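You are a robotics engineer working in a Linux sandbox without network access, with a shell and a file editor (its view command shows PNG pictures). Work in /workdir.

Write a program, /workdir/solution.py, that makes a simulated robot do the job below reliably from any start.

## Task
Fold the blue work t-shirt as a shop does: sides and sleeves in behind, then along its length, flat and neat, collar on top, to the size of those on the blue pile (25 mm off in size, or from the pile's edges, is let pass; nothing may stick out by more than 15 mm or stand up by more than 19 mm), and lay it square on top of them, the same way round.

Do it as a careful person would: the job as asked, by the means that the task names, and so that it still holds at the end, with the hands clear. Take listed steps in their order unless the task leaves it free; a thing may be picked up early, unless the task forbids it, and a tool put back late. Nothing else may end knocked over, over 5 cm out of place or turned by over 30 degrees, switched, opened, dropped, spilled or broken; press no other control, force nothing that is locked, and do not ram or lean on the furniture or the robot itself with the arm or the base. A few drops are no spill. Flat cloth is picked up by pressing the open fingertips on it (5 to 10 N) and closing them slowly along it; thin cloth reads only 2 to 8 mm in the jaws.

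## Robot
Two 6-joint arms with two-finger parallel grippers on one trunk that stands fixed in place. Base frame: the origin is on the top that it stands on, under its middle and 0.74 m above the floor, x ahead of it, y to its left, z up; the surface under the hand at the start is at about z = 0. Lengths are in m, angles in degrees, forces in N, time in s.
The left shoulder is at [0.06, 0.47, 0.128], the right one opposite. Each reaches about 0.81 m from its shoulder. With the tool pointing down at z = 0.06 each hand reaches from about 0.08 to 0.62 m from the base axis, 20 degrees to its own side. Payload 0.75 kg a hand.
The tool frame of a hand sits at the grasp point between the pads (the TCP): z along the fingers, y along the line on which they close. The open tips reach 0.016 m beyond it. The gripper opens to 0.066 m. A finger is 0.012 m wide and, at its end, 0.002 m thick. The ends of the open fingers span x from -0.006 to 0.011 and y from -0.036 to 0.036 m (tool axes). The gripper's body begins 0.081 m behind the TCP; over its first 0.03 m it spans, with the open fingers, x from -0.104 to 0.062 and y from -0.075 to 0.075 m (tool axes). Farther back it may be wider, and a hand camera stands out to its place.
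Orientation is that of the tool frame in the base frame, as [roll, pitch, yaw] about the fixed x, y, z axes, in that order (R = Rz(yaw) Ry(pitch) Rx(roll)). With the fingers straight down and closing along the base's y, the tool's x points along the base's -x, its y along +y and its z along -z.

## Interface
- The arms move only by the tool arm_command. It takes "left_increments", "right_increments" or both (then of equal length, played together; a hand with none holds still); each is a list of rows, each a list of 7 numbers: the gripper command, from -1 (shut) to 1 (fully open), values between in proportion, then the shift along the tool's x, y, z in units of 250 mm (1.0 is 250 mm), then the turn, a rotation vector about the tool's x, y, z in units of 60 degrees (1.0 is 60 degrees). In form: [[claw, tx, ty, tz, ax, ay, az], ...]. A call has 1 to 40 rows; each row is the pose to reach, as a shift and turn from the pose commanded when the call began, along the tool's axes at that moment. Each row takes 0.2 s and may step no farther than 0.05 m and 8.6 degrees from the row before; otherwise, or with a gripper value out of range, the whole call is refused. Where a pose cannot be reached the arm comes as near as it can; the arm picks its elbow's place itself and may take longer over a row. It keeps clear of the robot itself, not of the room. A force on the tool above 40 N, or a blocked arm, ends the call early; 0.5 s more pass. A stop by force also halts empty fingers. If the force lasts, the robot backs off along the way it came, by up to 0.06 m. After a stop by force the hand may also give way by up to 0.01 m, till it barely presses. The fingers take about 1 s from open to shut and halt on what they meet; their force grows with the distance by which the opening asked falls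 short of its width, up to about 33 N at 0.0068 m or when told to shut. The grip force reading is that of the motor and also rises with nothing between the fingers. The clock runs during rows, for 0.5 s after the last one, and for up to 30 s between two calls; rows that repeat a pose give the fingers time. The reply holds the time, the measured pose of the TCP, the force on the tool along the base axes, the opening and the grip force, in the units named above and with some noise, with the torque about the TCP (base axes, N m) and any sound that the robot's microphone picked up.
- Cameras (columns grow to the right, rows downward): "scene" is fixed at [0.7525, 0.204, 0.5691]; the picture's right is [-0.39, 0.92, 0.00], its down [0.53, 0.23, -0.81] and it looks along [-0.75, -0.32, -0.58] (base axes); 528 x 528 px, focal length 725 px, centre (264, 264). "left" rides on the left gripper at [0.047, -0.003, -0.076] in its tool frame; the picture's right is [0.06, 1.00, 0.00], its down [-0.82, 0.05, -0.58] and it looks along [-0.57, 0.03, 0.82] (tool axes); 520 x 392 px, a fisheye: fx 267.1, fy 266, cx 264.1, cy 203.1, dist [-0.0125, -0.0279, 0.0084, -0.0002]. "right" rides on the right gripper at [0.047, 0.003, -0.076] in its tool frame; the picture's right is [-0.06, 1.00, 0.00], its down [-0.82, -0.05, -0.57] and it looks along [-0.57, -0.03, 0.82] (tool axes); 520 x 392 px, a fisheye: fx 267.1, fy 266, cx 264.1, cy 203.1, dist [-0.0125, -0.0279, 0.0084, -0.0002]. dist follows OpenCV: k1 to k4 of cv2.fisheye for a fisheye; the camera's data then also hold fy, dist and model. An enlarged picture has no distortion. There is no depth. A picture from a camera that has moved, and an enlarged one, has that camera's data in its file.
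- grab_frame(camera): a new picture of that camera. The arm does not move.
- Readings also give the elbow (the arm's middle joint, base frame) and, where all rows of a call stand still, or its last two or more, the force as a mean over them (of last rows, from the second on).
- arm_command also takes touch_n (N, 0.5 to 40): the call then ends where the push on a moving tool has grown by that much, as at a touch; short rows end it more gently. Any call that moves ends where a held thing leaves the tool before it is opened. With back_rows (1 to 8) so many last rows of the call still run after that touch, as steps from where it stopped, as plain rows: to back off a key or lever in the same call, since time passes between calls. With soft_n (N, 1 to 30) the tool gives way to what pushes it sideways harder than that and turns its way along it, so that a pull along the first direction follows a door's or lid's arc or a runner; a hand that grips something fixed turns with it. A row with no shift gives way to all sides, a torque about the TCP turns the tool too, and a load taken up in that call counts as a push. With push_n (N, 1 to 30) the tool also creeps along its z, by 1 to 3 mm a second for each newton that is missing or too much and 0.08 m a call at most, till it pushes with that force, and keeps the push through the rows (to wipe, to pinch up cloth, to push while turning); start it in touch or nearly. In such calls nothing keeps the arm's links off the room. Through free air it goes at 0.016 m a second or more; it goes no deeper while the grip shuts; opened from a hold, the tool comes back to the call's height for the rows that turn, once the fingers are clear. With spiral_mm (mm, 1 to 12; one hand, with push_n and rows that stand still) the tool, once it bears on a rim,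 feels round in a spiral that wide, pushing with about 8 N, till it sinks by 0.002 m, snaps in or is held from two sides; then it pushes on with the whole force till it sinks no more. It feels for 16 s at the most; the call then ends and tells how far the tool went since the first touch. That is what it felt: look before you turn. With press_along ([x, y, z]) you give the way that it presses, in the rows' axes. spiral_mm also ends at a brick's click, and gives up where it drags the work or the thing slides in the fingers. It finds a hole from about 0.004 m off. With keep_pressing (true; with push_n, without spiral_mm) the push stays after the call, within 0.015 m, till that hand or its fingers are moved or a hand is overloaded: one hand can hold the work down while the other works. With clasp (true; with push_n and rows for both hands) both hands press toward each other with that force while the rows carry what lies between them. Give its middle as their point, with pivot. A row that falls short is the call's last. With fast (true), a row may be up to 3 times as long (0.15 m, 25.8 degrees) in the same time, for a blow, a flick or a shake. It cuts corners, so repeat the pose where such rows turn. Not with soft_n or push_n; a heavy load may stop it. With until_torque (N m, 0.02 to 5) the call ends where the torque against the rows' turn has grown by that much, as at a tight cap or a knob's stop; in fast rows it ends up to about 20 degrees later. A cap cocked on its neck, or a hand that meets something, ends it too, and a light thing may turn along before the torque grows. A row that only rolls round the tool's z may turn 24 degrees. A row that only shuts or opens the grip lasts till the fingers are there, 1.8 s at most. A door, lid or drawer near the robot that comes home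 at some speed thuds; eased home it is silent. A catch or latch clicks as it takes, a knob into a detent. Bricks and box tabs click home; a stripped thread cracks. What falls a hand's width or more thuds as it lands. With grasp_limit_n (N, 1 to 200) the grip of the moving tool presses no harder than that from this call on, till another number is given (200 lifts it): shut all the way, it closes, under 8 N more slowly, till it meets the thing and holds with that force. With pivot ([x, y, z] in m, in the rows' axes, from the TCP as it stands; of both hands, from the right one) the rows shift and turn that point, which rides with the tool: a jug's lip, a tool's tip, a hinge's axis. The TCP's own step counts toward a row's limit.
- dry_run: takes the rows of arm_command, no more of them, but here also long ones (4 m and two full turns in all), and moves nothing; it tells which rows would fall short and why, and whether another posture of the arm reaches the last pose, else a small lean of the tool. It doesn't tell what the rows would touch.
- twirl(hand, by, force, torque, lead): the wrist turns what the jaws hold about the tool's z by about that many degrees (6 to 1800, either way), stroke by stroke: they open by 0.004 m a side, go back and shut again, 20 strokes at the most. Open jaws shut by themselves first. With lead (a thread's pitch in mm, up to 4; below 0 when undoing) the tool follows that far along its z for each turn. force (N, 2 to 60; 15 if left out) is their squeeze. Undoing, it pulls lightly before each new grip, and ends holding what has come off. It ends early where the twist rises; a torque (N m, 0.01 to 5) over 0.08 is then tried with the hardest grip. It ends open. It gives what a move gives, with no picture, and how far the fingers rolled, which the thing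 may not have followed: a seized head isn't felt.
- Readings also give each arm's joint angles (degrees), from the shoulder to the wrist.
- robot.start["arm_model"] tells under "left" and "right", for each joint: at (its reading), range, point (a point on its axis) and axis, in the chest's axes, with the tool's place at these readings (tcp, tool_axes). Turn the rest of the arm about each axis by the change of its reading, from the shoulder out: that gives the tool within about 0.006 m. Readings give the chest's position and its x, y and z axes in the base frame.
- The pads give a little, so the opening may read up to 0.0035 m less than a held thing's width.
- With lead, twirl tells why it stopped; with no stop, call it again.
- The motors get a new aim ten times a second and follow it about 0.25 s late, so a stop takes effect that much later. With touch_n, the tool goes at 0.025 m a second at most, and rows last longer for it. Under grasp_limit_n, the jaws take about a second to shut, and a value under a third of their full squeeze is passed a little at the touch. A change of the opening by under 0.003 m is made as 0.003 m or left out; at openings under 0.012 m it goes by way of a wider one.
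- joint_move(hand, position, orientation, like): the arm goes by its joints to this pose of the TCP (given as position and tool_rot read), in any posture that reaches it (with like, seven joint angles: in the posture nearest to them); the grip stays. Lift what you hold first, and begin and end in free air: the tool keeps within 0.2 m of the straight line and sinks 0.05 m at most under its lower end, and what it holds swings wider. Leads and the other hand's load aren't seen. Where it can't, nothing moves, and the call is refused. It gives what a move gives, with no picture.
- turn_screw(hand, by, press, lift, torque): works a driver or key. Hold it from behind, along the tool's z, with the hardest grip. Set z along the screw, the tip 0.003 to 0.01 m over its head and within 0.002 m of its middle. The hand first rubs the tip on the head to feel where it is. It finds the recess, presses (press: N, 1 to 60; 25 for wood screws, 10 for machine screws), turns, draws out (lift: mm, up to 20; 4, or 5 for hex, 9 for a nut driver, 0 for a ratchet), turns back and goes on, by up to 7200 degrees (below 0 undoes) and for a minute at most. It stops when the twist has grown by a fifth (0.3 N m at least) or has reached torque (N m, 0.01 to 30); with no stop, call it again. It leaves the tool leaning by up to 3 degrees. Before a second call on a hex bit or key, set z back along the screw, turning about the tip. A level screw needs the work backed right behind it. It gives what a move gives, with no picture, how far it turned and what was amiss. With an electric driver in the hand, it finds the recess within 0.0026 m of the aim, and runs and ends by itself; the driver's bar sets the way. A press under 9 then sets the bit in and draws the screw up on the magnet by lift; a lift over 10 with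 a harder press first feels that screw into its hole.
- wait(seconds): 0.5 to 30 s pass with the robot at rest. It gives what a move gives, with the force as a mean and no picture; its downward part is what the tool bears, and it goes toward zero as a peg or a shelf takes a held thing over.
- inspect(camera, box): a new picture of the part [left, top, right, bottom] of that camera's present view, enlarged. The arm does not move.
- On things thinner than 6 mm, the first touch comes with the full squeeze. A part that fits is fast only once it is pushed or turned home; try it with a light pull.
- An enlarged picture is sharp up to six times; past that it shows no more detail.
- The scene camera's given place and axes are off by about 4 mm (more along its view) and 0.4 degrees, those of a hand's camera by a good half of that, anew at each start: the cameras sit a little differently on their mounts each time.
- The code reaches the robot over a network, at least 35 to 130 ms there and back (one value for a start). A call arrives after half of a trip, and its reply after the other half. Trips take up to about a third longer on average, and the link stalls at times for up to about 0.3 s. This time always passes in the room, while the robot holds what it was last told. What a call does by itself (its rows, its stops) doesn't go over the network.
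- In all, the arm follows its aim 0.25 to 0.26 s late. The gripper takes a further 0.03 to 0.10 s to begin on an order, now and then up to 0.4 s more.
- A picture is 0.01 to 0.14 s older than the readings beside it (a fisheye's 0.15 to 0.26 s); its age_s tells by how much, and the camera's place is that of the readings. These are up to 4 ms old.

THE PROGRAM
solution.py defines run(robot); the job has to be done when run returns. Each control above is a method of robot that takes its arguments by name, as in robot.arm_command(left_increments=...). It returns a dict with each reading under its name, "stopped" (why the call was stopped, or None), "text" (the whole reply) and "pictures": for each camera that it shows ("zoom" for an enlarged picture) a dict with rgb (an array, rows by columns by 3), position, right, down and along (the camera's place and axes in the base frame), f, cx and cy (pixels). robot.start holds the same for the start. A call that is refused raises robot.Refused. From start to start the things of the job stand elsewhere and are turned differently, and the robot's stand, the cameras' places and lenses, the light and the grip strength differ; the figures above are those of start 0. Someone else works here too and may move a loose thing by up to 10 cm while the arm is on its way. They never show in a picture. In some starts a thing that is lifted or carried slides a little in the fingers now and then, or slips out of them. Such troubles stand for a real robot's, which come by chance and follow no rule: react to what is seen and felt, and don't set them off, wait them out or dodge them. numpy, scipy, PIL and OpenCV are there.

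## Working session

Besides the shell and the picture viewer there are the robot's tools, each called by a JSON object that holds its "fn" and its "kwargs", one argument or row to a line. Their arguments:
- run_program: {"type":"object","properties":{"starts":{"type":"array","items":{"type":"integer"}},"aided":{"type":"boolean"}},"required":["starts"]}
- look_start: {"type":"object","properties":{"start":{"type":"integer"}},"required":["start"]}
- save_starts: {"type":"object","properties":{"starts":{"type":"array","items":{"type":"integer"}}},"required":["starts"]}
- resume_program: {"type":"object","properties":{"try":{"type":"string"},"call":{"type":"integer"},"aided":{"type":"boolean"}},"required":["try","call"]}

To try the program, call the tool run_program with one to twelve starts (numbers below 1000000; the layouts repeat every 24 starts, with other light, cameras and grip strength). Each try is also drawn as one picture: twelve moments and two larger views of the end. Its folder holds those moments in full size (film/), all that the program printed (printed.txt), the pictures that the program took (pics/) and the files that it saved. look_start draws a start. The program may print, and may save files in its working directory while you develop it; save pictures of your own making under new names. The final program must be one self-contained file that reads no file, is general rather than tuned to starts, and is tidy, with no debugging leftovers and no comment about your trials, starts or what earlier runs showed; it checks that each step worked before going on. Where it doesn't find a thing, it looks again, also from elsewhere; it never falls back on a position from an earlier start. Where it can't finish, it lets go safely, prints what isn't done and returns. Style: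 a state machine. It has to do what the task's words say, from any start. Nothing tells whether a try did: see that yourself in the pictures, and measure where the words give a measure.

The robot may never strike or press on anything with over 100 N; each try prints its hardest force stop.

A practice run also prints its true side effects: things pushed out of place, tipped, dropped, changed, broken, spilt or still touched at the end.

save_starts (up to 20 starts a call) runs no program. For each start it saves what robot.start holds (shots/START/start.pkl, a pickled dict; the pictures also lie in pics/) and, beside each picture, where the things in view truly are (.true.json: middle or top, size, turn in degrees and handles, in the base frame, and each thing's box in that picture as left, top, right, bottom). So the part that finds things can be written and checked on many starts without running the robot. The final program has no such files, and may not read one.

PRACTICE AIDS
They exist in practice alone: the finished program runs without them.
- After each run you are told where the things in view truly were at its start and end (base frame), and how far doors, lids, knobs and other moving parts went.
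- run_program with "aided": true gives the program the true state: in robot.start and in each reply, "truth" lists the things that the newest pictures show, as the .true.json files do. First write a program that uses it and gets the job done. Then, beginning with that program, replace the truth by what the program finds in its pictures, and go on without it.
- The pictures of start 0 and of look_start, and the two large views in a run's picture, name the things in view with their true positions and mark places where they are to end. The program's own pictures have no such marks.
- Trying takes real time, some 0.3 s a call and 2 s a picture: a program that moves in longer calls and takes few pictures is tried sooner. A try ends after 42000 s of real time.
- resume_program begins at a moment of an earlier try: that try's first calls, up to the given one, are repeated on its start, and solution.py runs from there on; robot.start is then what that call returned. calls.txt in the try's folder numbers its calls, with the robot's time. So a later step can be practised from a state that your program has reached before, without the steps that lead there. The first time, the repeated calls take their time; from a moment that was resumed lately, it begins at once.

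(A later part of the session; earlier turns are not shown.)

```bash
cd /workdir && cat dev/job.py
```

```text
from motion import *


# ----------------------------------------------------------------- looking

def area(x_range, y_range):
    return Grid(x_range, y_range, 0.025).xy.reshape(-1, 2)


def around(points, margin):
    return area(*zip(np.min(points, 0) - margin, np.max(points, 0) + margin))


class Scout:
    """Looks at parts of the table with the hand cameras."""

    SURVEY = ((0.27, 0.38, 0.33, 20, 0), (0.38, 0.22, 0.27, 75, 0), (0.24, 0.20, 0.32, -15, 0),
              (0.26, 0.22, 0.18, -50, 24), (0.42, 0.18, 0.20, -125, 0), (0.32, 0.23, 0.40, -100, 0),
              (0.44, 0.40, 0.26, -85, 0), (0.48, 0.40, 0.17, -150, 0), (0.32, 0.40, 0.40, -55, 0),
              (0.46, 0.40, 0.24, 100, 0))

    def __init__(self, hands):
        self.hands = hands
        self.y_range = -0.45, 0.45

    def survey(self, higher):
        """Views of the whole table from many postures of both arms."""
        views = []
        for x, y, z, yaw, lean in self.SURVEY:
            self.hands.move({hand: arm.reaching((x, -arm.sign * y, z + higher), -arm.sign * yaw, least=lean)
                             for hand, arm in self.hands.arm.items()}, rest=1, openings=dict.fromkeys(HANDS, OPEN))
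            views += [self.hands.look(hand) for hand in HANDS]
        return views

    def pass_over(self, hand, places):
        """Views from straight above each of the places."""
        views, yaw = [], heading(places[-1] - places[0])
        for xy in places:
            self.hands.move({hand: self.hands.arm[hand].reaching(at(xy, 0.23), yaw, spare=8)},
                            rest=1, openings={hand: OPEN})
            views.append(self.hands.look(hand))
        return views

    def scan(self, points, height):
        """Views that show the points from nearly above, taken with the free hands side by side."""
        stands = [(hand, at(xy, height), yaw) for hand in self.hands.free() for arm in [self.hands.arm[hand]]
                  for xy in Grid((0.22, 0.53), (-0.6, 0.61), 0.06).xy.reshape(-1, 2) for yaw in (-90, -45, 0, 45, 90)
                  if self.y_range[0] < xy[1] < self.y_range[1] and xy[1] * arm.sign < 0.1 and arm.radius(xy) > 0.25
                  and arm.room(at(xy, height + 0.016), tool(yaw)) > 11]
        shown = np.array([self._shows(tip, yaw, points) for _, tip, yaw in stands])
        views, unseen = [], shown.any(0)
        while True:
            stop = {hand: (self.hands.tip(hand), None) for hand in HANDS if self.hands.holds(hand)}
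            seconds = np.array([2 + max(norm(tip - self.hands.tip(hand)) / 0.24,
                                        abs(yaw - heading(-self.hands.pose(hand)[1][:, 0])) / 42)
                                for hand, tip, yaw in stands])
            looking = {}
            while len(stop) < len(HANDS):
                gain = (shown & unseen).sum(1) * [self._fits(hand, tip, stop) for hand, tip, _ in stands]
                best = int((gain / seconds).argmax())
                if gain[best] <= 0.03 * len(points):
                    break
                hand, tip, yaw = stands[best]
                stop[hand] = looking[hand] = tip, tool(yaw)
                unseen &= ~shown[best]
            if not looking:
                return views
            aside = {hand: self.hands.parked(hand) for hand in HANDS
                     if hand not in stop and not self._fits(hand, self.hands.tip(hand), stop)}
            self.hands.move({**looking, **aside}, rest=1, openings=dict.fromkeys(looking, OPEN))
            views += [self.hands.look(hand) for hand in looking]

    def _fits(self, hand, tip, others):
        return hand not in others and all(self.hands.arm[hand].sign * (place[1] - tip[1]) > 0.29
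                                          for place, _ in others.values())

    @staticmethod
    def _shows(tip, yaw, points):
        """The points that lie in the band beneath the camera or in the gap between the fingers."""
        ahead, aside = ((points - tip[:2] + 0.047 * direction(yaw)) @ rot_z(yaw)[:2, :2]).T / (tip[2] + 0.08)
        return (ahead > -0.07) & ((ahead < 0.42) & (np.abs(aside) < 0.85) | (ahead < 0.8) & (np.abs(aside) < 0.22))

    def find(self, what, finder, points):
        """Runs a finder on views of the points; looks again from other heights and more widely."""
        for height, margin in ((0.29, 0), (0.33, 0.08), (0.22, 0.2)):
            found = finder(self.scan(around(points, margin) if margin else points, height))
            if found is not None:
                return found
        raise Failed(f"{what} was not found")


# --------------------------------------------------------------------- job

class Job:
    """The state machine. Each state does one step, checks it and returns the next state."""

    # Where the pile stands during the work, and where the strip lies: the shirt with its sides folded in.
    WORK_X, WORK_Y = (0.355, 0.375), 0.122
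    STRIP_NEAR_X, STRIP_HEM_Y = 0.18, 0.205
    # The hands hold the cross fold this far from its middle, and lean by this much more to keep the sides in.
    HALF_GRIP, TWIST = 0.065, 9
    PLEAT = 0.01  # a print that is narrower than the pile's by this much does not lie flat
    ELBOW_ROOM = 0.049  # a wall may stand beside the table
    # The hanging strip's way to the pile's collar end: x, y, z and the part of the quarter turn that is still to go.
    SWING = ((0.285, -0.03, 0.36, 0.8), (0.26, -0.01, 0.40, 0.64), (0.24, 0.0, 0.41, 0.44), (0.205, 0.02, 0.41, 0.22),
             (0.17, 0.05, 0.39, 0.0))

    def __init__(self, robot):
        self.hands = Hands(robot)
        self.arm = self.hands.arm
        self.scout = Scout(self.hands)
        self.pile = self.home = self.pile_print = None
        self.shoulder = self.corner = self.heap = self.flat = self.strip = self.packet = None
        self.corner_in_fingers = self.fold_in_fingers = 0.0
        self.retries = 0
        self.undone = ["folding the shirt and laying it on the pile"]

    def run(self):
        state, visits = self.survey, {}
        try:
            while state is not None:
                self.retries = visits[state] = visits.get(state, -1) + 1
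                if self.retries > 3:
                    raise Failed(f"the step '{state.__name__}' did not work")
                note(self, state.__name__)
                state = state()
        except (Failed, self.hands.robot.Refused) as failure:
            print("Stopped:", failure)
            self.hands.let_go()
        self.hands.park(*HANDS)
        print("Not done: " + "; ".join(self.undone) if self.undone else "Done.")

    # States

    def survey(self):
        views = []
        for higher in (0.0, 0.03):
            views += self.scout.survey(higher)
            balance_colours(views)
            if Calibration(list(self.arm.values()), views).solve() >= 80:
                break
        self.home = self.pile = discover_pile(Chart(views, ON_PILE))
        self.pile_print = self.pile and measure_print(views, self.pile, PILE_HEIGHT)
        if self.pile_print is None:
            return self.survey
        chart = Chart(views, ON_TABLE)
        table_end = right_end_of_table(chart)
        self.scout.y_range = table_end + 0.12, max(self.pile.centre[1] + 0.05, 0.45)
        if not self.read_heap(chart):
            self.find_heap()
        note(self, "pile", vars(self.pile), table_end)
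        self.undone.append("putting the pile back in its place")
        return self.advance_pile

    def advance_pile(self):
        """Pushes a pile that stands close to the robot ahead, from its collar end."""
        if self.pile.centre[0] < self.WORK_X[0] - 0.016 and self.retries < 2:
            endways = Box(self.pile.centre, self.pile.heading - 90, self.pile.width, self.pile.length)
            end = self.hands.push(endways, endways.moved((self.WORK_X[0], self.pile.centre[1]), -90), 0.035)
            self.pile = self.pile.moved(end.centre, end.heading + 90)
            note(self, "plan", self.pile.centre, self.pile.heading)
            self.find_pile()
            return self.advance_pile
        return self.slide_heap if self.arm[LEFT].radius(self.corner) > 0.73 else self.pick_up

    def slide_heap(self):
        """The right hand slides the heap's broad end to where the left one can reach its corner."""
        way = unit(self.arm[LEFT].shoulder[:2] - self.corner)
        shift = way * (self.arm[LEFT].radius(self.corner) - 0.692)
        start = self.corner + 0.05 * unit(way + self.heap.inward(self.corner))
        self.hands.make_way(RIGHT, [start, start + shift])
        self.hands.slide(RIGHT, start, start + shift, 0.04)
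        self.find_ends(self.shoulder, self.corner + shift)
        return self.slide_heap if self.arm[LEFT].radius(self.corner) > 0.74 else self.pick_up

    def pick_up(self):
        """Takes the shirt by a shoulder and the hem corner below it, and rests that corner on the pile."""
        inward = self.heap.inward(self.shoulder)
        shoulder = self.shoulder + 0.012 * inward
        up_the_side = unit(self.heap.inward(self.corner) + 0.3 * unit(self.shoulder - self.corner))
        corner = self.corner + (0.021 + 0.008 * self.retries) * up_the_side
        grips = {LEFT: (corner, self.arm[LEFT].reaching(at(corner, 0), spare=26)[1]),
                 RIGHT: (shoulder, self.arm[RIGHT].reaching(at(shoulder, 0), heading(-inward))[1])}
        self.hands.pinch(grips, opening=0.046)
        too_thick = self.hands.opening(LEFT) > 0.007 and self.retries < 2
        if too_thick or not self.hands.lifts(self.both(at(corner - [0.03, 0], 0.15), at(shoulder - [0.03, 0], 0.15))):
            self.hands.release(*HANDS)
            self.find_ends(self.shoulder, self.corner)
            return self.pick_up
        rest = self.resting_place(self.pile)
        self.hands.carry({LEFT: self.arm[LEFT].reaching(at(rest - [0, 0.14], 0.27)), **self.escort(self.pile)},
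                         {LEFT: self.arm[LEFT].reaching(at(rest - [0, 0.06], PILE_HEIGHT + 0.06))},
                         {LEFT: self.arm[LEFT].reaching(at(rest, PILE_HEIGHT + 0.012))})
        self.hands.grip({LEFT: 0.04})
        self.hands.move({LEFT: self.arm[LEFT].reaching(at(rest + [0, 0.03], 0.14))})
        note(self, "rested")
        return self.fetch_pile

    def fetch_pile(self):
        """Pushes the pile, with the hem corner on it, to where both hands can reach over it."""
        for _ in range(6):
            self.find_pile()
            ahead = self.pile.centre[1] - self.WORK_Y
            if ahead < 0.02 and abs(self.pile.heading) < 8 or ahead < 0.005:
                return self.take_corner
            goal = np.clip(self.pile.centre[0], *self.WORK_X), min(self.WORK_Y, self.pile.centre[1] - 0.025)
            self.push_pile(self.pile.moved(goal, 0), 0.022, self.escort)
            if not self.hands.holds(RIGHT):
                raise Failed("the shoulder was lost from the hand")
        raise Failed("the pile could not be pushed within reach")

    def take_corner(self):
        """The left hand takes the hem corner from the pile again."""
        expected = self.resting_place(self.pile) + [0.01, 0]
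        self.corner = self.scout.find("the hem corner", lambda views: corner_on_pile(views, self.pile, expected),
                                      around([expected], 0.085))
        self.corner_in_fingers = 0.019 + 0.01 * self.retries
        spot = self.corner - [0, self.corner_in_fingers]
        note(self, "spot", spot)
        self.hands.pinch({LEFT: (spot, self.arm[LEFT].reaching(at(spot, PILE_HEIGHT), spare=26)[1])},
                         floor=PILE_HEIGHT, opening=0.05)
        if self.hands.lifts({LEFT: self.arm[LEFT].reaching(at(spot + [0, 0.01], 0.12))}, least=0.00165):
            return self.spread
        self.hands.release(LEFT)
        return self.take_corner

    def spread(self):
        """Hangs the shirt from the shoulder and the hem corner, and lays it face up across the pile."""
        hem_y = max(self.pile.centre[1] + 0.275, 0.4)
        top_y = hem_y - SHOULDER_TO_CORNER + self.corner_in_fingers - 0.014
        self.hands.carry(self.both((0.36, self.corner[1] + 0.03, 0.25), (0.4, top_y - 0.03, 0.45)),
                         self.both((0.45, hem_y, 0.57), (0.47, top_y, 0.55)),
                         self.both((0.55, hem_y, 0.56), (0.56, top_y, 0.52)), rest=2)
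        note(self, "up")
        self.hands.carry(self.both((0.55, hem_y - 0.007, 0.472), (0.55, top_y, 0.435)),
                         self.both((0.225, hem_y - 0.01, 0.18), (0.26, top_y, 0.135)),
                         self.both((0.208, hem_y - 0.007, 0.1), (0.243, top_y, 0.07)), step=0.04)
        self.hands.grip(dict.fromkeys(HANDS, 0.046))
        self.hands.move(self.both((0.24, hem_y + 0.02, 0.19), (0.26, top_y - 0.02, 0.18)))
        self.find_flat(area((0.28, 0.62), (top_y - 0.13, hem_y + 0.07)))
        return self.pull_hem if self.flat.pleat > 0.02 else self.fold_sides

    def pull_hem(self):
        """Slides the far hem corner outward to draw a pleat out of the hem."""
        points = self.flat.outline.points
        start = points[self.flat.corner] + 0.014 * self.flat.outline.inward(points[self.flat.corner], 0.025)
        self.hands.make_way(LEFT, [start])
        self.hands.slide(LEFT, start, start + self.flat.pleat * (self.flat.outward + 0.1 * self.flat.down), 0.013)
        self.find_flat(area((0.28, 0.62), (points[:, 1].min() - 0.06, points[:, 1].max() + 0.06)))
        return self.pull_hem if self.flat.pleat > 0.028 and not self.retries else self.fold_sides

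    def fold_sides(self):
        """Hangs the shirt along the far side's fold, then lays it back and forth so the near side goes under."""
        shoulder, hem = self.flat.fold_line(STRIP_WIDTH)
        down = unit(hem - shoulder)
        shoulder, hem, yaw = shoulder + 0.015 * down, hem - 0.015 * down, heading(down)
        note(self, "side", shoulder, hem)
        self.hands.pinch({LEFT: (hem, self.arm[LEFT].reaching(at(hem, 0), yaw - 180, yaw - 180, spare=26)[1]),
                          RIGHT: (shoulder, self.arm[RIGHT].reaching(at(shoulder, 0), yaw, yaw)[1])}, opening=0.045)
        span, width, near, hem_y = SHOULDER_TO_HEM - 0.024, STRIP_WIDTH, self.STRIP_NEAR_X, self.STRIP_HEM_Y

        def stop(x, z, left=(0.0, 0.0), slack=0.0, y=hem_y):
            return {LEFT: self.arm[LEFT].reaching((x + left[0], y - slack / 2, z + left[1]), -90),
                    RIGHT: self.arm[RIGHT].reaching((x, y - span + slack / 2, z), 90)}

        if not self.hands.lifts(stop(0.45, 0.13, slack=0.03, y=hem[1]), step=0.04):
            self.hands.release(*HANDS)
            self.find_flat(around([shoulder, hem], 0.14))
            return self.fold_sides
        self.hands.carry(stop(0.39, 0.35, slack=0.01, y=hem[1] - 0.02), stop(0.37, 0.53, y=hem[1] - 0.07),
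                         stop(0.37, 0.53), step=0.04, rest=2)
        note(self, "hang2")
        self.hands.carry(stop(0.37, 0.46, (0, 0.015)), stop(near, width + 0.016, (0.01, 0.013)), step=0.03, rest=2)
        note(self, "turn")
        far, on_pile = near + width + 0.001, (-0.005, PILE_HEIGHT)
        self.hands.carry(stop(near + 0.56 * width, 0.605 * width, (0, 0.025)), stop(far, 0.04, on_pile),
                         stop(far + 0.013, 0.014, on_pile, 0.025), step=0.03)
        self.hands.grip(dict.fromkeys(HANDS, 0.03))
        self.hands.move(stop(far + 0.025, 0.13, on_pile, 0.01))
        self.find_strip(area((0.15, 0.59), (hem_y - span - 0.08, self.pile.centre[1] + 0.19)))
        return self.take_fold

    def take_fold(self):
        """Pinches all layers of the strip near both ends of the fold across it."""
        middle, across = self.cross_fold()
        half = self.HALF_GRIP
        note(self, "strip", vars(self.strip), vars(self.pile), middle)
        grips = {hand: (tip[:2], axes) for hand, (tip, axes) in self.pair(middle, half, across, 0.0).items()}
        self.hands.move(self.pair(middle, half + 0.02, across, 0.16))
        pressed = self.hands.pinch(grips, floor=ON_TABLE, opening=OPEN, force=13, firm=21)
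        self.hands.carry(self.pair(middle, half, across, 0.07), step=0.02)
        note(self, "lifted")
        thin = [hand for hand in HANDS if self.hands.opening(hand) < 0.0048]
        if thin:
            self.hands.take_ridge(pressed, thin)
        self.fold_in_fingers = 0.04 if thin else 0.015
        return self.lay_on_pile

    def lay_on_pile(self):
        """Hangs the strip from the fold, turns it, and draws it onto the pile with the collar trailing."""
        middle, across = self.cross_fold()
        half = norm((self.hands.tip(LEFT) - self.hands.tip(RIGHT))[:2]) / 2 + 0.003
        line = self.pile.heading + 90

        def over_pile(before_fold, z, trail=0, aside=0.0):
            return self.pair(self.pile.point(self.pile.length / 2 - before_fold, aside), half, line,
                             PILE_HEIGHT + z, self.TWIST, trail)

        self.hands.carry(self.pair(middle, half - 0.0015, across, 0.15),
                         self.pair(middle + [-0.012, 0.01], half, across - 5, 0.27, self.TWIST / 2),
                         *(self.pair((x, y), half, line + (across - line) * left, z, self.TWIST)
                           for x, y, z, left in self.SWING),
                         over_pile(0.39, 0.33, 18, -0.03), over_pile(0.4, 0.313, 26), step=0.035, rest=3)
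        note(self, "hang3")
        self.hands.carry(over_pile(0.4, 0.282, 28), over_pile(0.37, 0.25, 28), over_pile(0.205, 0.13, 4), step=0.03)
        note(self, "mid")
        self.hands.carry(over_pile(self.fold_in_fingers + 0.018, 0.025), over_pile(self.fold_in_fingers, 0.012),
                         step=0.03, rest=1)
        note(self, "down")
        self.hands.grip(dict.fromkeys(HANDS, 0.024))
        self.hands.move(over_pile(-0.015, 0.03), over_pile(-0.022, 0.05), over_pile(0.0, 0.1), step=0.03)
        note(self, "laid")
        return self.smooth

    def smooth(self):
        """Presses the fold and the side edges flat, then strokes the front out from its middle."""
        end, side = self.pile.length / 2 - 0.018, self.pile.width / 2 - 0.022
        pats = [self.on_shirt(end, left, 2 * side / 3) for left in (side / 3, -side / 3)]
        pats += [self.on_shirt(end - back, 0, side) for back in (0.26, 0.17, 0.08)]
        strokes = [[self.on_shirt(end - back, 0, half, 4) for half in (0.068, 0.083)] for back in (0.09, 0.17, 0.25)]
        self.hands.pat(pats, SHIRT_TOP)
        self.hands.stroke(strokes, SHIRT_TOP, force=7)
        note(self, "patted")
        return self.square_up

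    def square_up(self):
        """Slides the shirt under pressed finger tips where it lies off the pile; it follows them with some play."""
        self.find_packet()
        along, aside = -self.packet.shift
        note(self, "packet", dict(vars(self.packet), pile=self.pile.centre))
        if self.packet.pleat > self.PLEAT and not self.retries:
            return self.draw_out
        if self.retries == 3 or abs(along) < 0.013 and abs(aside) < 0.005 + 0.002 * self.retries:
            return self.tuck_in if self.packet.size[1] > FOLDED_WIDTH + 0.017 else self.flatten
        self.come_over_pile()
        if abs(along) >= 0.013:
            middle, half = 0.02 + 0.08 * np.sign(along), np.sign(along) * min(0.55 * abs(along) + 0.009, 0.032)
            stroke = self.on_shirt(middle - half, 0, 0.078), self.on_shirt(middle + half, 0, 0.091)
        else:
            half = np.sign(aside) * min(0.65 * abs(aside) + 0.0045, 0.025)
            stroke = self.on_shirt(-0.1, -half, 0.082), self.on_shirt(-0.1, half, 0.086)
        self.hands.stroke([stroke], SHIRT_TOP, force=5)
        return self.square_up

    def draw_out(self):
        """Strokes a pleat out of the front, more to the side that the print has moved away from."""
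        aside = np.clip(-self.packet.print_shift[1] / 0.02, -0.6, 0.6)
        self.come_over_pile()
        self.hands.stroke([[self.on_shirt(along, aside * way, 0.068 + way, 4) for way in (0, length)]
                           for along, length in ((0, 0.02), (-0.07, 0.026), (-0.135, 0.03))],
                          SHIRT_TOP - 0.003, force=5)
        return self.square_up

    def tuck_in(self):
        """Slides both side folds inward where they have spread at the shoulders."""
        length = min(0.007 + 0.62 * (self.packet.size[1] - FOLDED_WIDTH), 0.032)
        self.come_over_pile()
        self.hands.stroke([[self.on_shirt(along, 0, FOLDED_WIDTH / 2 - 0.011 - way) for way in (0, part * length)]
                           for along, part in ((-0.122, 1), (-0.06, 0.72))], SHIRT_TOP - 0.005, force=5)
        return self.flatten

    def flatten(self):
        """Pats down the rolls at the sides, and the middle, where the sleeves lie on each other."""
        self.come_over_pile()
        self.hands.pat([self.on_shirt(along, 0, self.pile.width / 2 - 0.03 - 0.05 * along)
                        for along in (0.135, 0.075, 0.015, -0.045)], SHIRT_TOP)
        note(self, "rolls")
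        self.clear_right_hand()
        spots = [self.pile.point(along, 0) for along in (-0.06, -0.095, -0.02, 0.03, 0.085)]
        spots += [self.pile.point(along, left) for along in (0.055, -0.005, -0.065) for left in (-0.03, 0.03)]
        self.hands.pat([{LEFT: (xy, self.arm[LEFT].reaching(at(xy, SHIRT_TOP), -90, spare=26)[1])} for xy in spots],
                       SHIRT_TOP)
        return self.check_fold

    def check_fold(self):
        """Compares the shirt's size, its edges and its print with those of the pile."""
        self.find_packet()
        packet = self.packet
        note(self, "final", dict(vars(packet), pile=self.pile.centre))
        if packet.size[1] > FOLDED_WIDTH + 0.021 and not self.retries:
            return self.tuck_in
        print(f"The shirt measures {packet.size[0] * 1000:.0f} x {packet.size[1] * 1000:.0f} mm; its edges lie up to "
              f"{packet.off_edges * 1000:.0f} mm and its print {packet.off_print * 1000:.0f} mm from the pile's.")
        if max(packet.off_edges, packet.off_print) > TOLERANCE:
            self.undone.insert(1, "getting the shirt square on the pile")
        if packet.off_size > TOLERANCE:
            self.undone.insert(1, "folding the shirt to the pile's size")
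        if packet.pleat > 1.4 * self.PLEAT:
            self.undone.insert(1, "getting a pleat out of the shirt's front")
        del self.undone[0]
        return self.return_pile

    def return_pile(self):
        """Pushes the pile back to where it was."""
        steer = np.clip(heading(self.home.centre - self.pile.centre) - 88, -4, min(8, self.home.heading + 16))
        goal = self.clear_of_foot(self.home.moved(self.home.centre, steer))
        for _ in range(7):
            self.push_pile(goal, 0.04)
            self.find_pile(ON_SHIRT)
            if norm(self.pile.centre - self.home.centre) < 0.033 and abs(self.pile.heading - self.home.heading) < 22:
                note(self, "end")
                self.undone.pop()
                return None
        raise Failed("the pile could not be pushed back to its place")

    # Poses of the hands

    def both(self, left, right):
        return {LEFT: self.arm[LEFT].reaching(left), RIGHT: self.arm[RIGHT].reaching(right)}

    def cross_fold(self):
        """The middle and the heading of the fold across the strip."""
        return self.strip.point(self.pile.length / 2 + 0.02, 0), self.strip.heading + 90

    def pair(self, middle, half, line, z, twist=0.0, trail=0.0):
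        """Both hands on a fold, leaning away from each other; they roll about it by `trail`, or as reach takes."""
        rolls = [Rotation.from_rotvec(at(direction(line), 0) * roll, degrees=True).as_matrix()
                 for roll in sorted(range(-60 if middle[0] > 0.22 else -6, 61, 2), key=lambda roll: abs(roll - trail))]
        poses = {}
        for hand, inward, tilt in ((LEFT, line - 180, 26), (RIGHT, line, 24)):
            arm, tip = self.arm[hand], at(middle - half * direction(inward), z)
            options = [roll @ tool(inward, tilt + twist, inward) for roll in rolls]
            options.sort(key=lambda axes: max(arm.elbow_out(tip, axes), self.ELBOW_ROOM))
            poses[hand] = arm.first_in_reach(tip, options, 8)
        return poses

    def on_shirt(self, along, left, half, twist=0.0):
        """Spots for both hands side by side on the pile."""
        poses = self.pair(self.pile.point(along, left), half, self.pile.heading + 90, 0.125, twist)
        return {hand: (tip[:2], axes) for hand, (tip, axes) in poses.items()}

    def come_over_pile(self):
        self.hands.move(self.pair(self.pile.centre, 0.15, 90, 0.2))

    def clear_right_hand(self):
        """Lifts the right hand away if it is over the pile."""
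        if self.pile.gap(self.hands.tip(RIGHT)[:2]) < 0.1:
            self.hands.move(self.pair(self.pile.point(-0.08, 0), 0.12, 90, 0.2))
            self.hands.park(RIGHT)

    @staticmethod
    def resting_place(pile):
        return pile.point(-0.04, 0.01)

    def escort(self, pile):
        """Where the right hand holds the shoulder, with some slack, while the hem corner rests on the pile."""
        corner = self.resting_place(pile)
        y = np.clip(corner[1] - 0.48, -0.4, 0.09)
        rise = np.sqrt(max((SHOULDER_TO_CORNER - 0.07) ** 2 - (corner[1] - y) ** 2, 0.01))
        return {RIGHT: self.arm[RIGHT].reaching((0.35, y, PILE_HEIGHT + min(rise, 0.36)))}

    def clear_of_foot(self, box):
        """The box, moved ahead as far as it takes to stay off the left arm's foot."""
        def room(box):
            whole = box.length / 2 + 0.03, box.width / 2 + 0.01
            return norm(np.maximum(np.abs(box.own(self.arm[LEFT].shoulder[:2])) - whole, 0))

        while room(box) < min(room(self.home) + 0.01, 0.11):
            box = box.moved(box.centre + [0.002, 0], box.heading)
        return box

    def push_pile(self, goal, *how):
        """One push toward a goal, on a way that keeps clear of the left arm's foot."""
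        way = goal.centre - self.pile.centre
        way *= min(1, Push.LONGEST / norm(way))
        for part in (0.4, 0.6, 0.8, 1.0):
            passing = goal.moved(self.pile.centre + way * part, self.pile.heading * (1 - part) + goal.heading * part)
            way[0] += (self.clear_of_foot(passing).centre[0] - passing.centre[0]) / part
        note(self, "push", self.pile.centre, self.pile.heading, self.pile.centre + way, goal.heading)
        self.pile = self.hands.push(self.pile, goal.moved(self.pile.centre + way, goal.heading), *how)
        note(self, "plan", self.pile.centre, self.pile.heading)

    # Finding things again

    def read_heap(self, chart):
        self.heap = largest_cloth(chart, self.pile)
        ends = self.heap and ends_of_heap(self.heap)
        if ends:
            self.shoulder, self.corner = ends
        return ends

    def find_heap(self):
        table = area((0.15, 0.62), (self.scout.y_range[0] - 0.12, self.pile.centre[1]))
        self.scout.find("the shirt", lambda views: self.read_heap(Chart(views, ON_TABLE)), table)

    def find_ends(self, shoulder, corner):
        """Looks for the heap's ends near where they are expected, and then on the whole table."""
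        def finder(views):
            heap = largest_cloth(Chart(views, ON_TABLE), self.pile)
            ends = heap and [nearest_corner(heap, point) for point in (shoulder, corner)]
            return (heap, *ends) if ends and all(end is not None for end in ends) else None

        points = around([shoulder, corner], 0.1)
        try:
            self.heap, self.shoulder, self.corner = self.scout.find("the shirt's shoulder or corner", finder, points)
        except Failed:
            self.find_heap()

    def find_flat(self, points):
        def finder(views):
            outline = largest_cloth(Chart(views, ON_TABLE))
            flat = outline and FlatShirt(outline)
            return flat if flat and flat.is_spread() else None

        self.flat = self.scout.find("a spread shirt", finder, points)

    def find_strip(self, points):
        def finder(views):
            strip = find_strip(Chart(views, ON_TABLE), self.pile)
            if strip is not None:
                whole = Box(strip.point((NECK_TO_CORNER - strip.length) / 2, 0), strip.heading, NECK_TO_CORNER,
                            strip.width)
                self.pile = track_box(Chart(views, ON_PILE), self.pile, whole) or self.pile
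            return strip

        self.strip = self.scout.find("the shirt with its sides folded in", finder, points)
        self.pile = self.pile.moved(self.pile.point(0, -0.004), self.pile.heading + 1.9)  # its top shirt, after pushes

    def find_packet(self):
        """Seen from over the pile's middle, the shirt hides the edges of those beneath it."""
        def finder(more):
            return find_packet(views[::-1] + more, self.pile, self.pile_print)

        self.clear_right_hand()
        views = self.scout.pass_over(LEFT, [self.pile.point(along, 0) for along in (-0.13, -0.01, 0.12)])
        self.packet = finder([]) or self.scout.find("the folded shirt", finder, around(self.pile.corners(), 0.04))
        self.pile = self.packet.pile

    def find_pile(self, height=ON_PILE):
        ends = [self.pile.point(along, left) for along in np.linspace(0.4, 1.15, 5) * self.pile.length / 2
                for left in np.linspace(-1.15, 1.15, 7) * self.pile.width / 2]
        self.pile = self.scout.find("the pile", lambda views: track_box(Chart(views, height), self.pile),
                                    np.array(ends))


def run(robot):
    Job(robot).run()
```

```bash
cd /workdir; ls runs | tail -15; cat runs/065_start881/printed.txt | tail -80
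```

```text
062_start844
063_start873
064_start873
065_start876
065_start877
065_start878
065_start879
065_start880
065_start881
065_start882
065_start883
065_start884
065_start885
065_start886
065_start887
The shirt measures 382 x 294 mm; its edges lie up to 11 mm and its print 1 mm from the pile's.
Not done: getting a pleat out of the shirt's front
```

```bash
cd /workdir && cat dev/motion.py; cat dev/fz.py
```

```text
from find import *


# ------------------------------------------------------------------ motion

def claw_for(opening):
    return float(np.clip(opening / 0.033 - 1, -1, 1))


class Push:
    """One push on a long side that takes a flat box toward a goal: the place on it and where the box ends."""

    GYRATION, BALANCE = 0.03, -0.011
    LONGEST, LEG, HEIGHT = 0.3, 0.06, 0.009

    def __init__(self, box, goal, keep_from, share):
        self.box = box
        error = box.own(goal.centre)
        self.inward = inward = np.array([0.0, 1.0 if error[1] > 0 else -1.0])
        tangent = np.array([-inward[1], 0.0])
        slant = np.clip(wrap(heading(error) - heading(inward)), -25, 25)
        way = direction(heading(inward) + slant)
        length = np.clip(error @ way, 0.025, self.LONGEST * share)
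        depth, room = box.width / 2, (box.length / 2 - 0.055) * min(1, 2 * share)
        offsets = np.linspace(-room, room, 41)
        contacts = offsets[:, None] * tangent - (depth + 0.008) * inward + [self.BALANCE, 0]
        arms = -(offsets + depth * np.tan(np.radians(slant))) * np.cos(np.radians(slant))
        turns = np.degrees(arms * length / self.GYRATION)
        turns[turns * slant > 0] *= np.interp(abs(slant), (12, 20), (1, 1.6))  # it turns readily into a slanted push
        cramped = np.linalg.norm(box.centre + contacts @ box.axes().T - keep_from, axis=1) < 0.23
        best = (np.abs(turns - wrap(goal.heading - box.heading)) + 100 * cramped).argmin()
        self.slip = np.array([length * np.clip(0.5 * way[0] - 0.06, -0.14, 0.1), 0])
        self.contact = contacts[best] - self.slip / 2
        self.end = box.moved(box.point(*(way * length)), box.heading + turns[best])

    def passing(self, part):
        """Where the box is after a part of the push."""
        return self.box.moved(self.box.centre * (1 - part) + self.end.centre * part,
                              self.box.heading * (1 - part) + self.end.heading * part)

    def path(self, clear):
        """Places and headings of the finger tips from just outside the box on, and the box's places.

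        The tips slip along the box as they go.
        """
        legs = int(np.ceil(norm(self.end.centre - self.box.centre) / self.LEG))
        stops = [(self.box, -clear * self.inward)]
        stops += [(self.passing(part), part * (self.slip + 0.01 * self.inward)) for part in np.linspace(0, 1, legs + 1)]
        return [(at(box.point(*(self.contact + beside)), self.HEIGHT), box.heading + heading(self.inward), box)
                for box, beside in stops]


class Hands:
    """Moves the hands through true poses, and takes their pictures."""

    STEP, TURN = 0.048, 8.4
    PARKED = np.array([0.32, 0.42, 0.3])

    def __init__(self, robot):
        self.robot, self.reading = robot, robot.start
        self.arm = {hand: Arm(hand, robot.start) for hand in HANDS}
        self.aim = {hand: self._read(hand) for hand in HANDS}
        for hand, (place, axes) in self.aim.items():
            if np.abs(axes - tool(0)).max() < 0.025:  # a hand that is told to point down sags a little
                self.aim[hand] = place, tool(0)
        self.claw = {hand: claw_for(self.opening(hand)) for hand in HANDS}

    def _read(self, hand):
        turn = Rotation.from_euler("xyz", self.reading[hand + "_tool_rot"], degrees=True)
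        return np.array(self.reading[hand + "_position"]), turn.as_matrix()

    def pose(self, hand):
        arm = self.arm[hand]
        return arm.corrected(arm.joints(self.reading), *self._read(hand))

    def tip(self, hand):
        place, axes = self.pose(hand)
        return place + tip_offset(axes)

    def yaw(self, hand):
        return heading(self.pose(hand)[1][:, 1]) - 90

    def lag(self, hand):
        """How far the tool rests from its command."""
        return self._read(hand)[0] - self.aim[hand][0]

    def opening(self, hand):
        return self.reading[hand + "_gripper_width"]

    def look(self, hand):
        reply = self.robot.grab_frame(camera=hand)
        return View(self.arm[hand], reply["pictures"][hand], self.reading)

    def move(self, *stops, step=STEP, rest=0, openings=None):
        """Each stop maps hands to (place of the tips, axes). Returns why it ended early, or None."""
        for hand, opening in (openings or {}).items():
            self.claw[hand] = claw_for(opening)
        hands = [hand for hand in HANDS if any(hand in stop for stop in stops)]
        here, rows = {hand: self.aim[hand] for hand in hands}, []
        for stop in stops:
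            there = dict(here)
            for hand, (tip, axes) in stop.items():
                there[hand] = self.arm[hand].motor_pose(tip - tip_offset(axes), axes)
            for row in self._between(here, there, step):
                row = {hand: self.arm[hand].within_reach(*row[hand]) for hand in hands}
                rows += self._straight(here, row, step)
                here = row
        return self._play(rows + [here] * rest)

    def grip(self, openings):
        for hand, opening in openings.items():
            self.claw[hand] = claw_for(opening)
        return self._play([{hand: self.aim[hand] for hand in openings}])

    def holds(self, hand):
        return self.claw[hand] < -0.95 and self.opening(hand) > 0.0012

    def free(self):
        return [hand for hand in HANDS if not self.holds(hand)]

    def parked(self, hand):
        return self.PARKED * [1, -self.arm[hand].sign, 1], tool(0)

    def park(self, *hands):
        self.move({hand: self.parked(hand) for hand in hands})

    def make_way(self, hand, places):
        """Parks the other hand if it is free and near any of the places."""
        other = LEFT if hand == RIGHT else RIGHT
        apart = min(self.arm[hand].sign * (self.tip(other)[1] - place[1]) for place in places)
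        if apart < 0.3 and not self.holds(other):
            self.park(other)

    def rise(self, *hands, by):
        self.move({hand: self.arm[hand].reaching(self.tip(hand) + [0, 0, by], self.yaw(hand)) for hand in hands})

    def let_go(self):
        """Lowers what the hands hold, opens them and lifts them clear."""
        def at_height(z, hands):
            return {hand: self.arm[hand].leaning_out(at(self.tip(hand), z), self.pose(hand)[1]) for hand in hands}

        holding = [hand for hand in HANDS if self.holds(hand)]
        if holding:
            self.move(at_height(0.14, holding), step=0.03)
            self.grip(dict.fromkeys(holding, OPEN))
        self.move(at_height(0.25, HANDS))

    def hover(self, spots, floor, opening, come_in=0.11):
        """Brings the tips over their spots, each (xy, axes); returns how far they rest from there."""
        self.move(*({hand: self.arm[hand].leaning_out(at(xy, floor + height), axes)
                     for hand, (xy, axes) in spots.items()} for height in (come_in, 0.07)),
                  {hand: (at(xy, floor + 0.025), axes) for hand, (xy, axes) in spots.items()},
                  openings=dict.fromkeys(spots, opening))
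        return {hand: self.tip(hand) - at(xy, floor + 0.025) for hand, (xy, _) in spots.items()}

    def give(self, hand, xy, force):
        """How far below a surface the tips must be sent to press on it with a force."""
        return force * max(self.arm[hand].radius(xy) ** 2 / 350, 0.0003) - 0.002

    def pinch(self, grips, floor=0.0, opening=0.045, force=8, firm=0):
        """Presses the open tips on the cloth and shuts them; returns the poses that just bring them there."""
        off = self.hover(grips, floor, opening)
        note(self, "hover")
        asked = dict.fromkeys(grips, force)
        for _ in range(4):
            stopped = self.move({hand: (at(xy, floor - self.give(hand, xy, asked[hand])) - off[hand], axes)
                                 for hand, (xy, axes) in grips.items()}, step=0.02)
            missing = {hand: max(firm - self.reading[hand + "_wrist_force"][2], 0) for hand in grips}
            if stopped or not firm or max(missing.values()) < 1.5:
                break
            asked = {hand: asked[hand] + min(missing[hand], 12) for hand in grips}
        self.grip(dict.fromkeys(grips, 0))
        return {hand: (at(xy, self.tip(hand)[2]) - off[hand], axes) for hand, (xy, axes) in grips.items()}

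    def lifts(self, stop, least=0.0012, **how):
        """Lifts what was just pinched; if a hand has too little of it, all is set down again."""
        down = {hand: (self.tip(hand) + [0, 0, 0.012], self.pose(hand)[1]) for hand in stop}
        if min(map(self.opening, stop)) > least:
            if not self.move(stop, **how) and min(map(self.opening, stop)) > least:
                return True
            self.move(down, step=0.025)
        return False

    def release(self, *hands):
        self.grip(dict.fromkeys(hands, 0.046))
        self.rise(*hands, by=0.15)

    def take_ridge(self, pressed, thin):
        """Lets the ridge of lifted cloth stand, with the layers that have risen into it, and takes all of it.

        The ridge is lower at the hands that hold only a thin part of it.
        """
        def over(height, more=0.0):
            return {hand: self.arm[hand].leaning_out(tip + [0, 0, height + more * (hand not in thin)], axes)
                    for hand, (tip, axes) in pressed.items()}

        self.move(over(0.085), over(0.028), step=0.015)
        self.grip(dict.fromkeys(pressed, 0.06))
        note(self, "ridge")
        self.move(over(0.003, 0.008), step=0.012)
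        self.grip(dict.fromkeys(pressed, 0))
        note(self, "regrip")

    def carry(self, *stops, **how):
        stopped = self.move(*stops, **how)
        if stopped:
            raise Failed(f"a hand did not get where it was sent ({stopped})")
        if not all(self.holds(hand) for hand in stops[0]):
            raise Failed("the shirt slipped from a hand")

    def slide(self, hand, start, end, opening):
        """Presses on cloth and slides it over the table."""
        axes = self.arm[hand].reaching(at(max(start, end, key=self.arm[hand].radius), 0), spare=26)[1]
        off = self.hover({hand: (start, axes)}, 0.006, opening)[hand]
        self.move(*({hand: (at(xy, 0.006 - self.give(hand, xy, 5)) - off, axes)} for xy in (start, end)), step=0.02)
        self.move({hand: (at(end, 0.07), axes)})
        self.rise(hand, by=0.18)

    def push(self, box, goal, clear, escort=lambda box: {}):
        """Pushes a box low on its side with open finger tips; `escort` moves the other hand along with it."""
        for share in (1.0, 0.8, 0.6, 0.4, 0.25):
            push = Push(box, goal, self.arm[LEFT].shoulder[:2], share)
            path = push.path(clear)
            near_wall = push.inward[1] < 0 and path[0][0][1] > self.arm[LEFT].shoulder[1] - 0.05
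            ways = {hand: [self.arm[hand].reaching(tip, yaw, yaw, 0 if near_wall else 22) for tip, yaw, _ in path]
                    for hand in self.free()}
            room = {hand: min(self.arm[hand].room(tip + [0, 0, up] - tip_offset(axes), axes)
                              for tip, axes in way for up in (0, 0.04)) for hand, way in ways.items()}
            hand = max(room, key=room.get)
            if room[hand] > 12 and (share < 0.5 or abs(push.end.heading - goal.heading) < 4):
                break
        way = ways[hand]
        self.make_way(hand, [tip for tip, _ in way])
        off = self.hover({hand: (way[0][0][:2], way[0][1])}, way[0][0][2], OPEN, 0.14)[hand]
        note(self, "hover")
        for (tip, axes), (_, _, where) in zip(way, path):
            stopped = self.move({hand: (tip - off, axes), **escort(where)}, step=0.018)
            if stopped:
                break
            height = self.tip(hand)[2]  # the tips have to stay off the table and below the lowest shirt's top
            off[2] += np.clip(height - np.clip(height, 0.004, Push.HEIGHT), -0.003, 0.003)
        tip, axes = self.tip(hand), self.pose(hand)[1]
        back = tip[:2] - clear * direction(path[-1][1])
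        self.move(*({hand: self.arm[hand].leaning_out(at(back, z), axes)} for z in (0.02, 0.09, 0.16)))
        return box.moved(box.centre + (tip - way[1][0])[:2], box.heading) if stopped else push.end

    def stroke(self, strokes, floor, force):
        """Presses the tips down and draws them along; a stroke is two sets of spots, each (xy, axes)."""
        def pressed(spots):
            return {hand: (at(xy, floor - self.give(hand, xy, force)) - off[hand], axes)
                    for hand, (xy, axes) in spots.items()}

        def above(spots, height):
            return {hand: (at(xy, floor + height), axes) for hand, (xy, axes) in spots.items()}

        self.hover(strokes[0][0], floor + 0.015, 0.034)
        for index, (start, end) in enumerate(strokes, 1):
            off = {hand: self.tip(hand) - tip for hand, (tip, _) in above(start, 0.04).items()}
            lifted = {hand: (tip + [0, 0, 0.045], axes) for hand, (tip, axes) in pressed(end).items()}
            following = strokes[index][0] if index < len(strokes) else end
            if self.move(*map(pressed, (start, start, end, end)), lifted, above(following, 0.07),
                         above(following, 0.04)):
                self.hover(following, floor + 0.015, 0.034)

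    def pat(self, pats, floor):
        self.stroke([(spots, spots) for spots in pats], floor, 12)

    def _between(self, here, there, step):
        """Rows along straight lines; a wide swing of a joint goes by way of its middle."""
        joints = {hand: (self.arm[hand].inverse(*here[hand]), self.arm[hand].inverse(*there[hand])) for hand in here}
        if any(np.abs(a - b).max() > 130 or np.trace(here[hand][1].T @ there[hand][1]) < -0.3
               for hand, (a, b) in joints.items()):
            half = {hand: ((here[hand][0] + there[hand][0]) / 2, self.arm[hand].forward((a + b) / 2)[1])
                    for hand, (a, b) in joints.items()}
            return self._straight(here, half, step) + self._straight(half, there, step)
        return self._straight(here, there, step)

    def _straight(self, here, there, step):
        shift = {hand: there[hand][0] - here[hand][0] for hand in here}
        turn = {hand: Rotation.from_matrix(here[hand][1].T @ there[hand][1]).as_rotvec() for hand in here}
        count = int(max(max(norm(shift[hand]) / step, np.degrees(norm(turn[hand])) / self.TURN) for hand in here)) + 1
        return [{hand: (here[hand][0] + shift[hand] * part,
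                        here[hand][1] @ Rotation.from_rotvec(turn[hand] * part).as_matrix()) for hand in here}
                for part in np.arange(1, count + 1) / count]

    def _play(self, rows):
        """Sends rows; after one that falls short it goes on from where the hands are."""
        detours = 0
        while rows:
            self._send(rows[:40])
            hands = list(rows[0])
            short = "out of reach" in self.reading["text"] and any(norm(self.lag(hand)) > 0.025 for hand in hands)
            if not short and not self.reading["stopped"]:
                rows = rows[40:]
                continue
            here = {hand: self._read(hand) for hand in hands}
            self.aim.update(here)
            done = np.argmin([sum(norm(row[hand][0] - here[hand][0]) for hand in hands) for row in rows])
            rows, detours = rows[done + 2:], detours + 1
            if self.reading["stopped"] or not rows or detours > 4:
                return self.reading["stopped"] or "out of reach"
            rows = self._straight(here, rows[0], self.STEP) + rows[1:]
        return None

    def _send(self, rows):
        increments = {}
        for hand in rows[0]:
            place, axes = self.aim[hand]
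            increments[hand + "_increments"] = [
                [self.claw[hand], *(axes.T @ (row[hand][0] - place) / 0.25).tolist(),
                 *(Rotation.from_matrix(axes.T @ row[hand][1]).as_rotvec(degrees=True) / 60).tolist()]
                for row in rows]
        self.reading = self.robot.arm_command(**increments)
        self.aim.update(rows[-1])
"""python dev/fz.py runs tags cols w x0 x1 y0 y1 z : fused hand-camera orthos"""
import sys; sys.path.insert(0,'/workdir/dev')
from data import *
a=sys.argv[1:]; r=[float(x) for x in a[4:]]; w=int(a[3]); res=(r[3]-r[2])/w; ims=[];L=[]
for run in runs(a[0]):
    for tag in a[1].split(','):
        V,T=views(run,tag)
        if V: ims.append(cam.grid(np.clip(fuse(V,Grid(r[:2],r[2:4],res),r[4])*1.25,0,255).astype(np.uint8),r[:2],r[2:4],res,list(T.values()))); L.append(name(run)+' '+tag)
sheet(ims,'/workdir/viz/s.png',int(a[2]),w,L)
```

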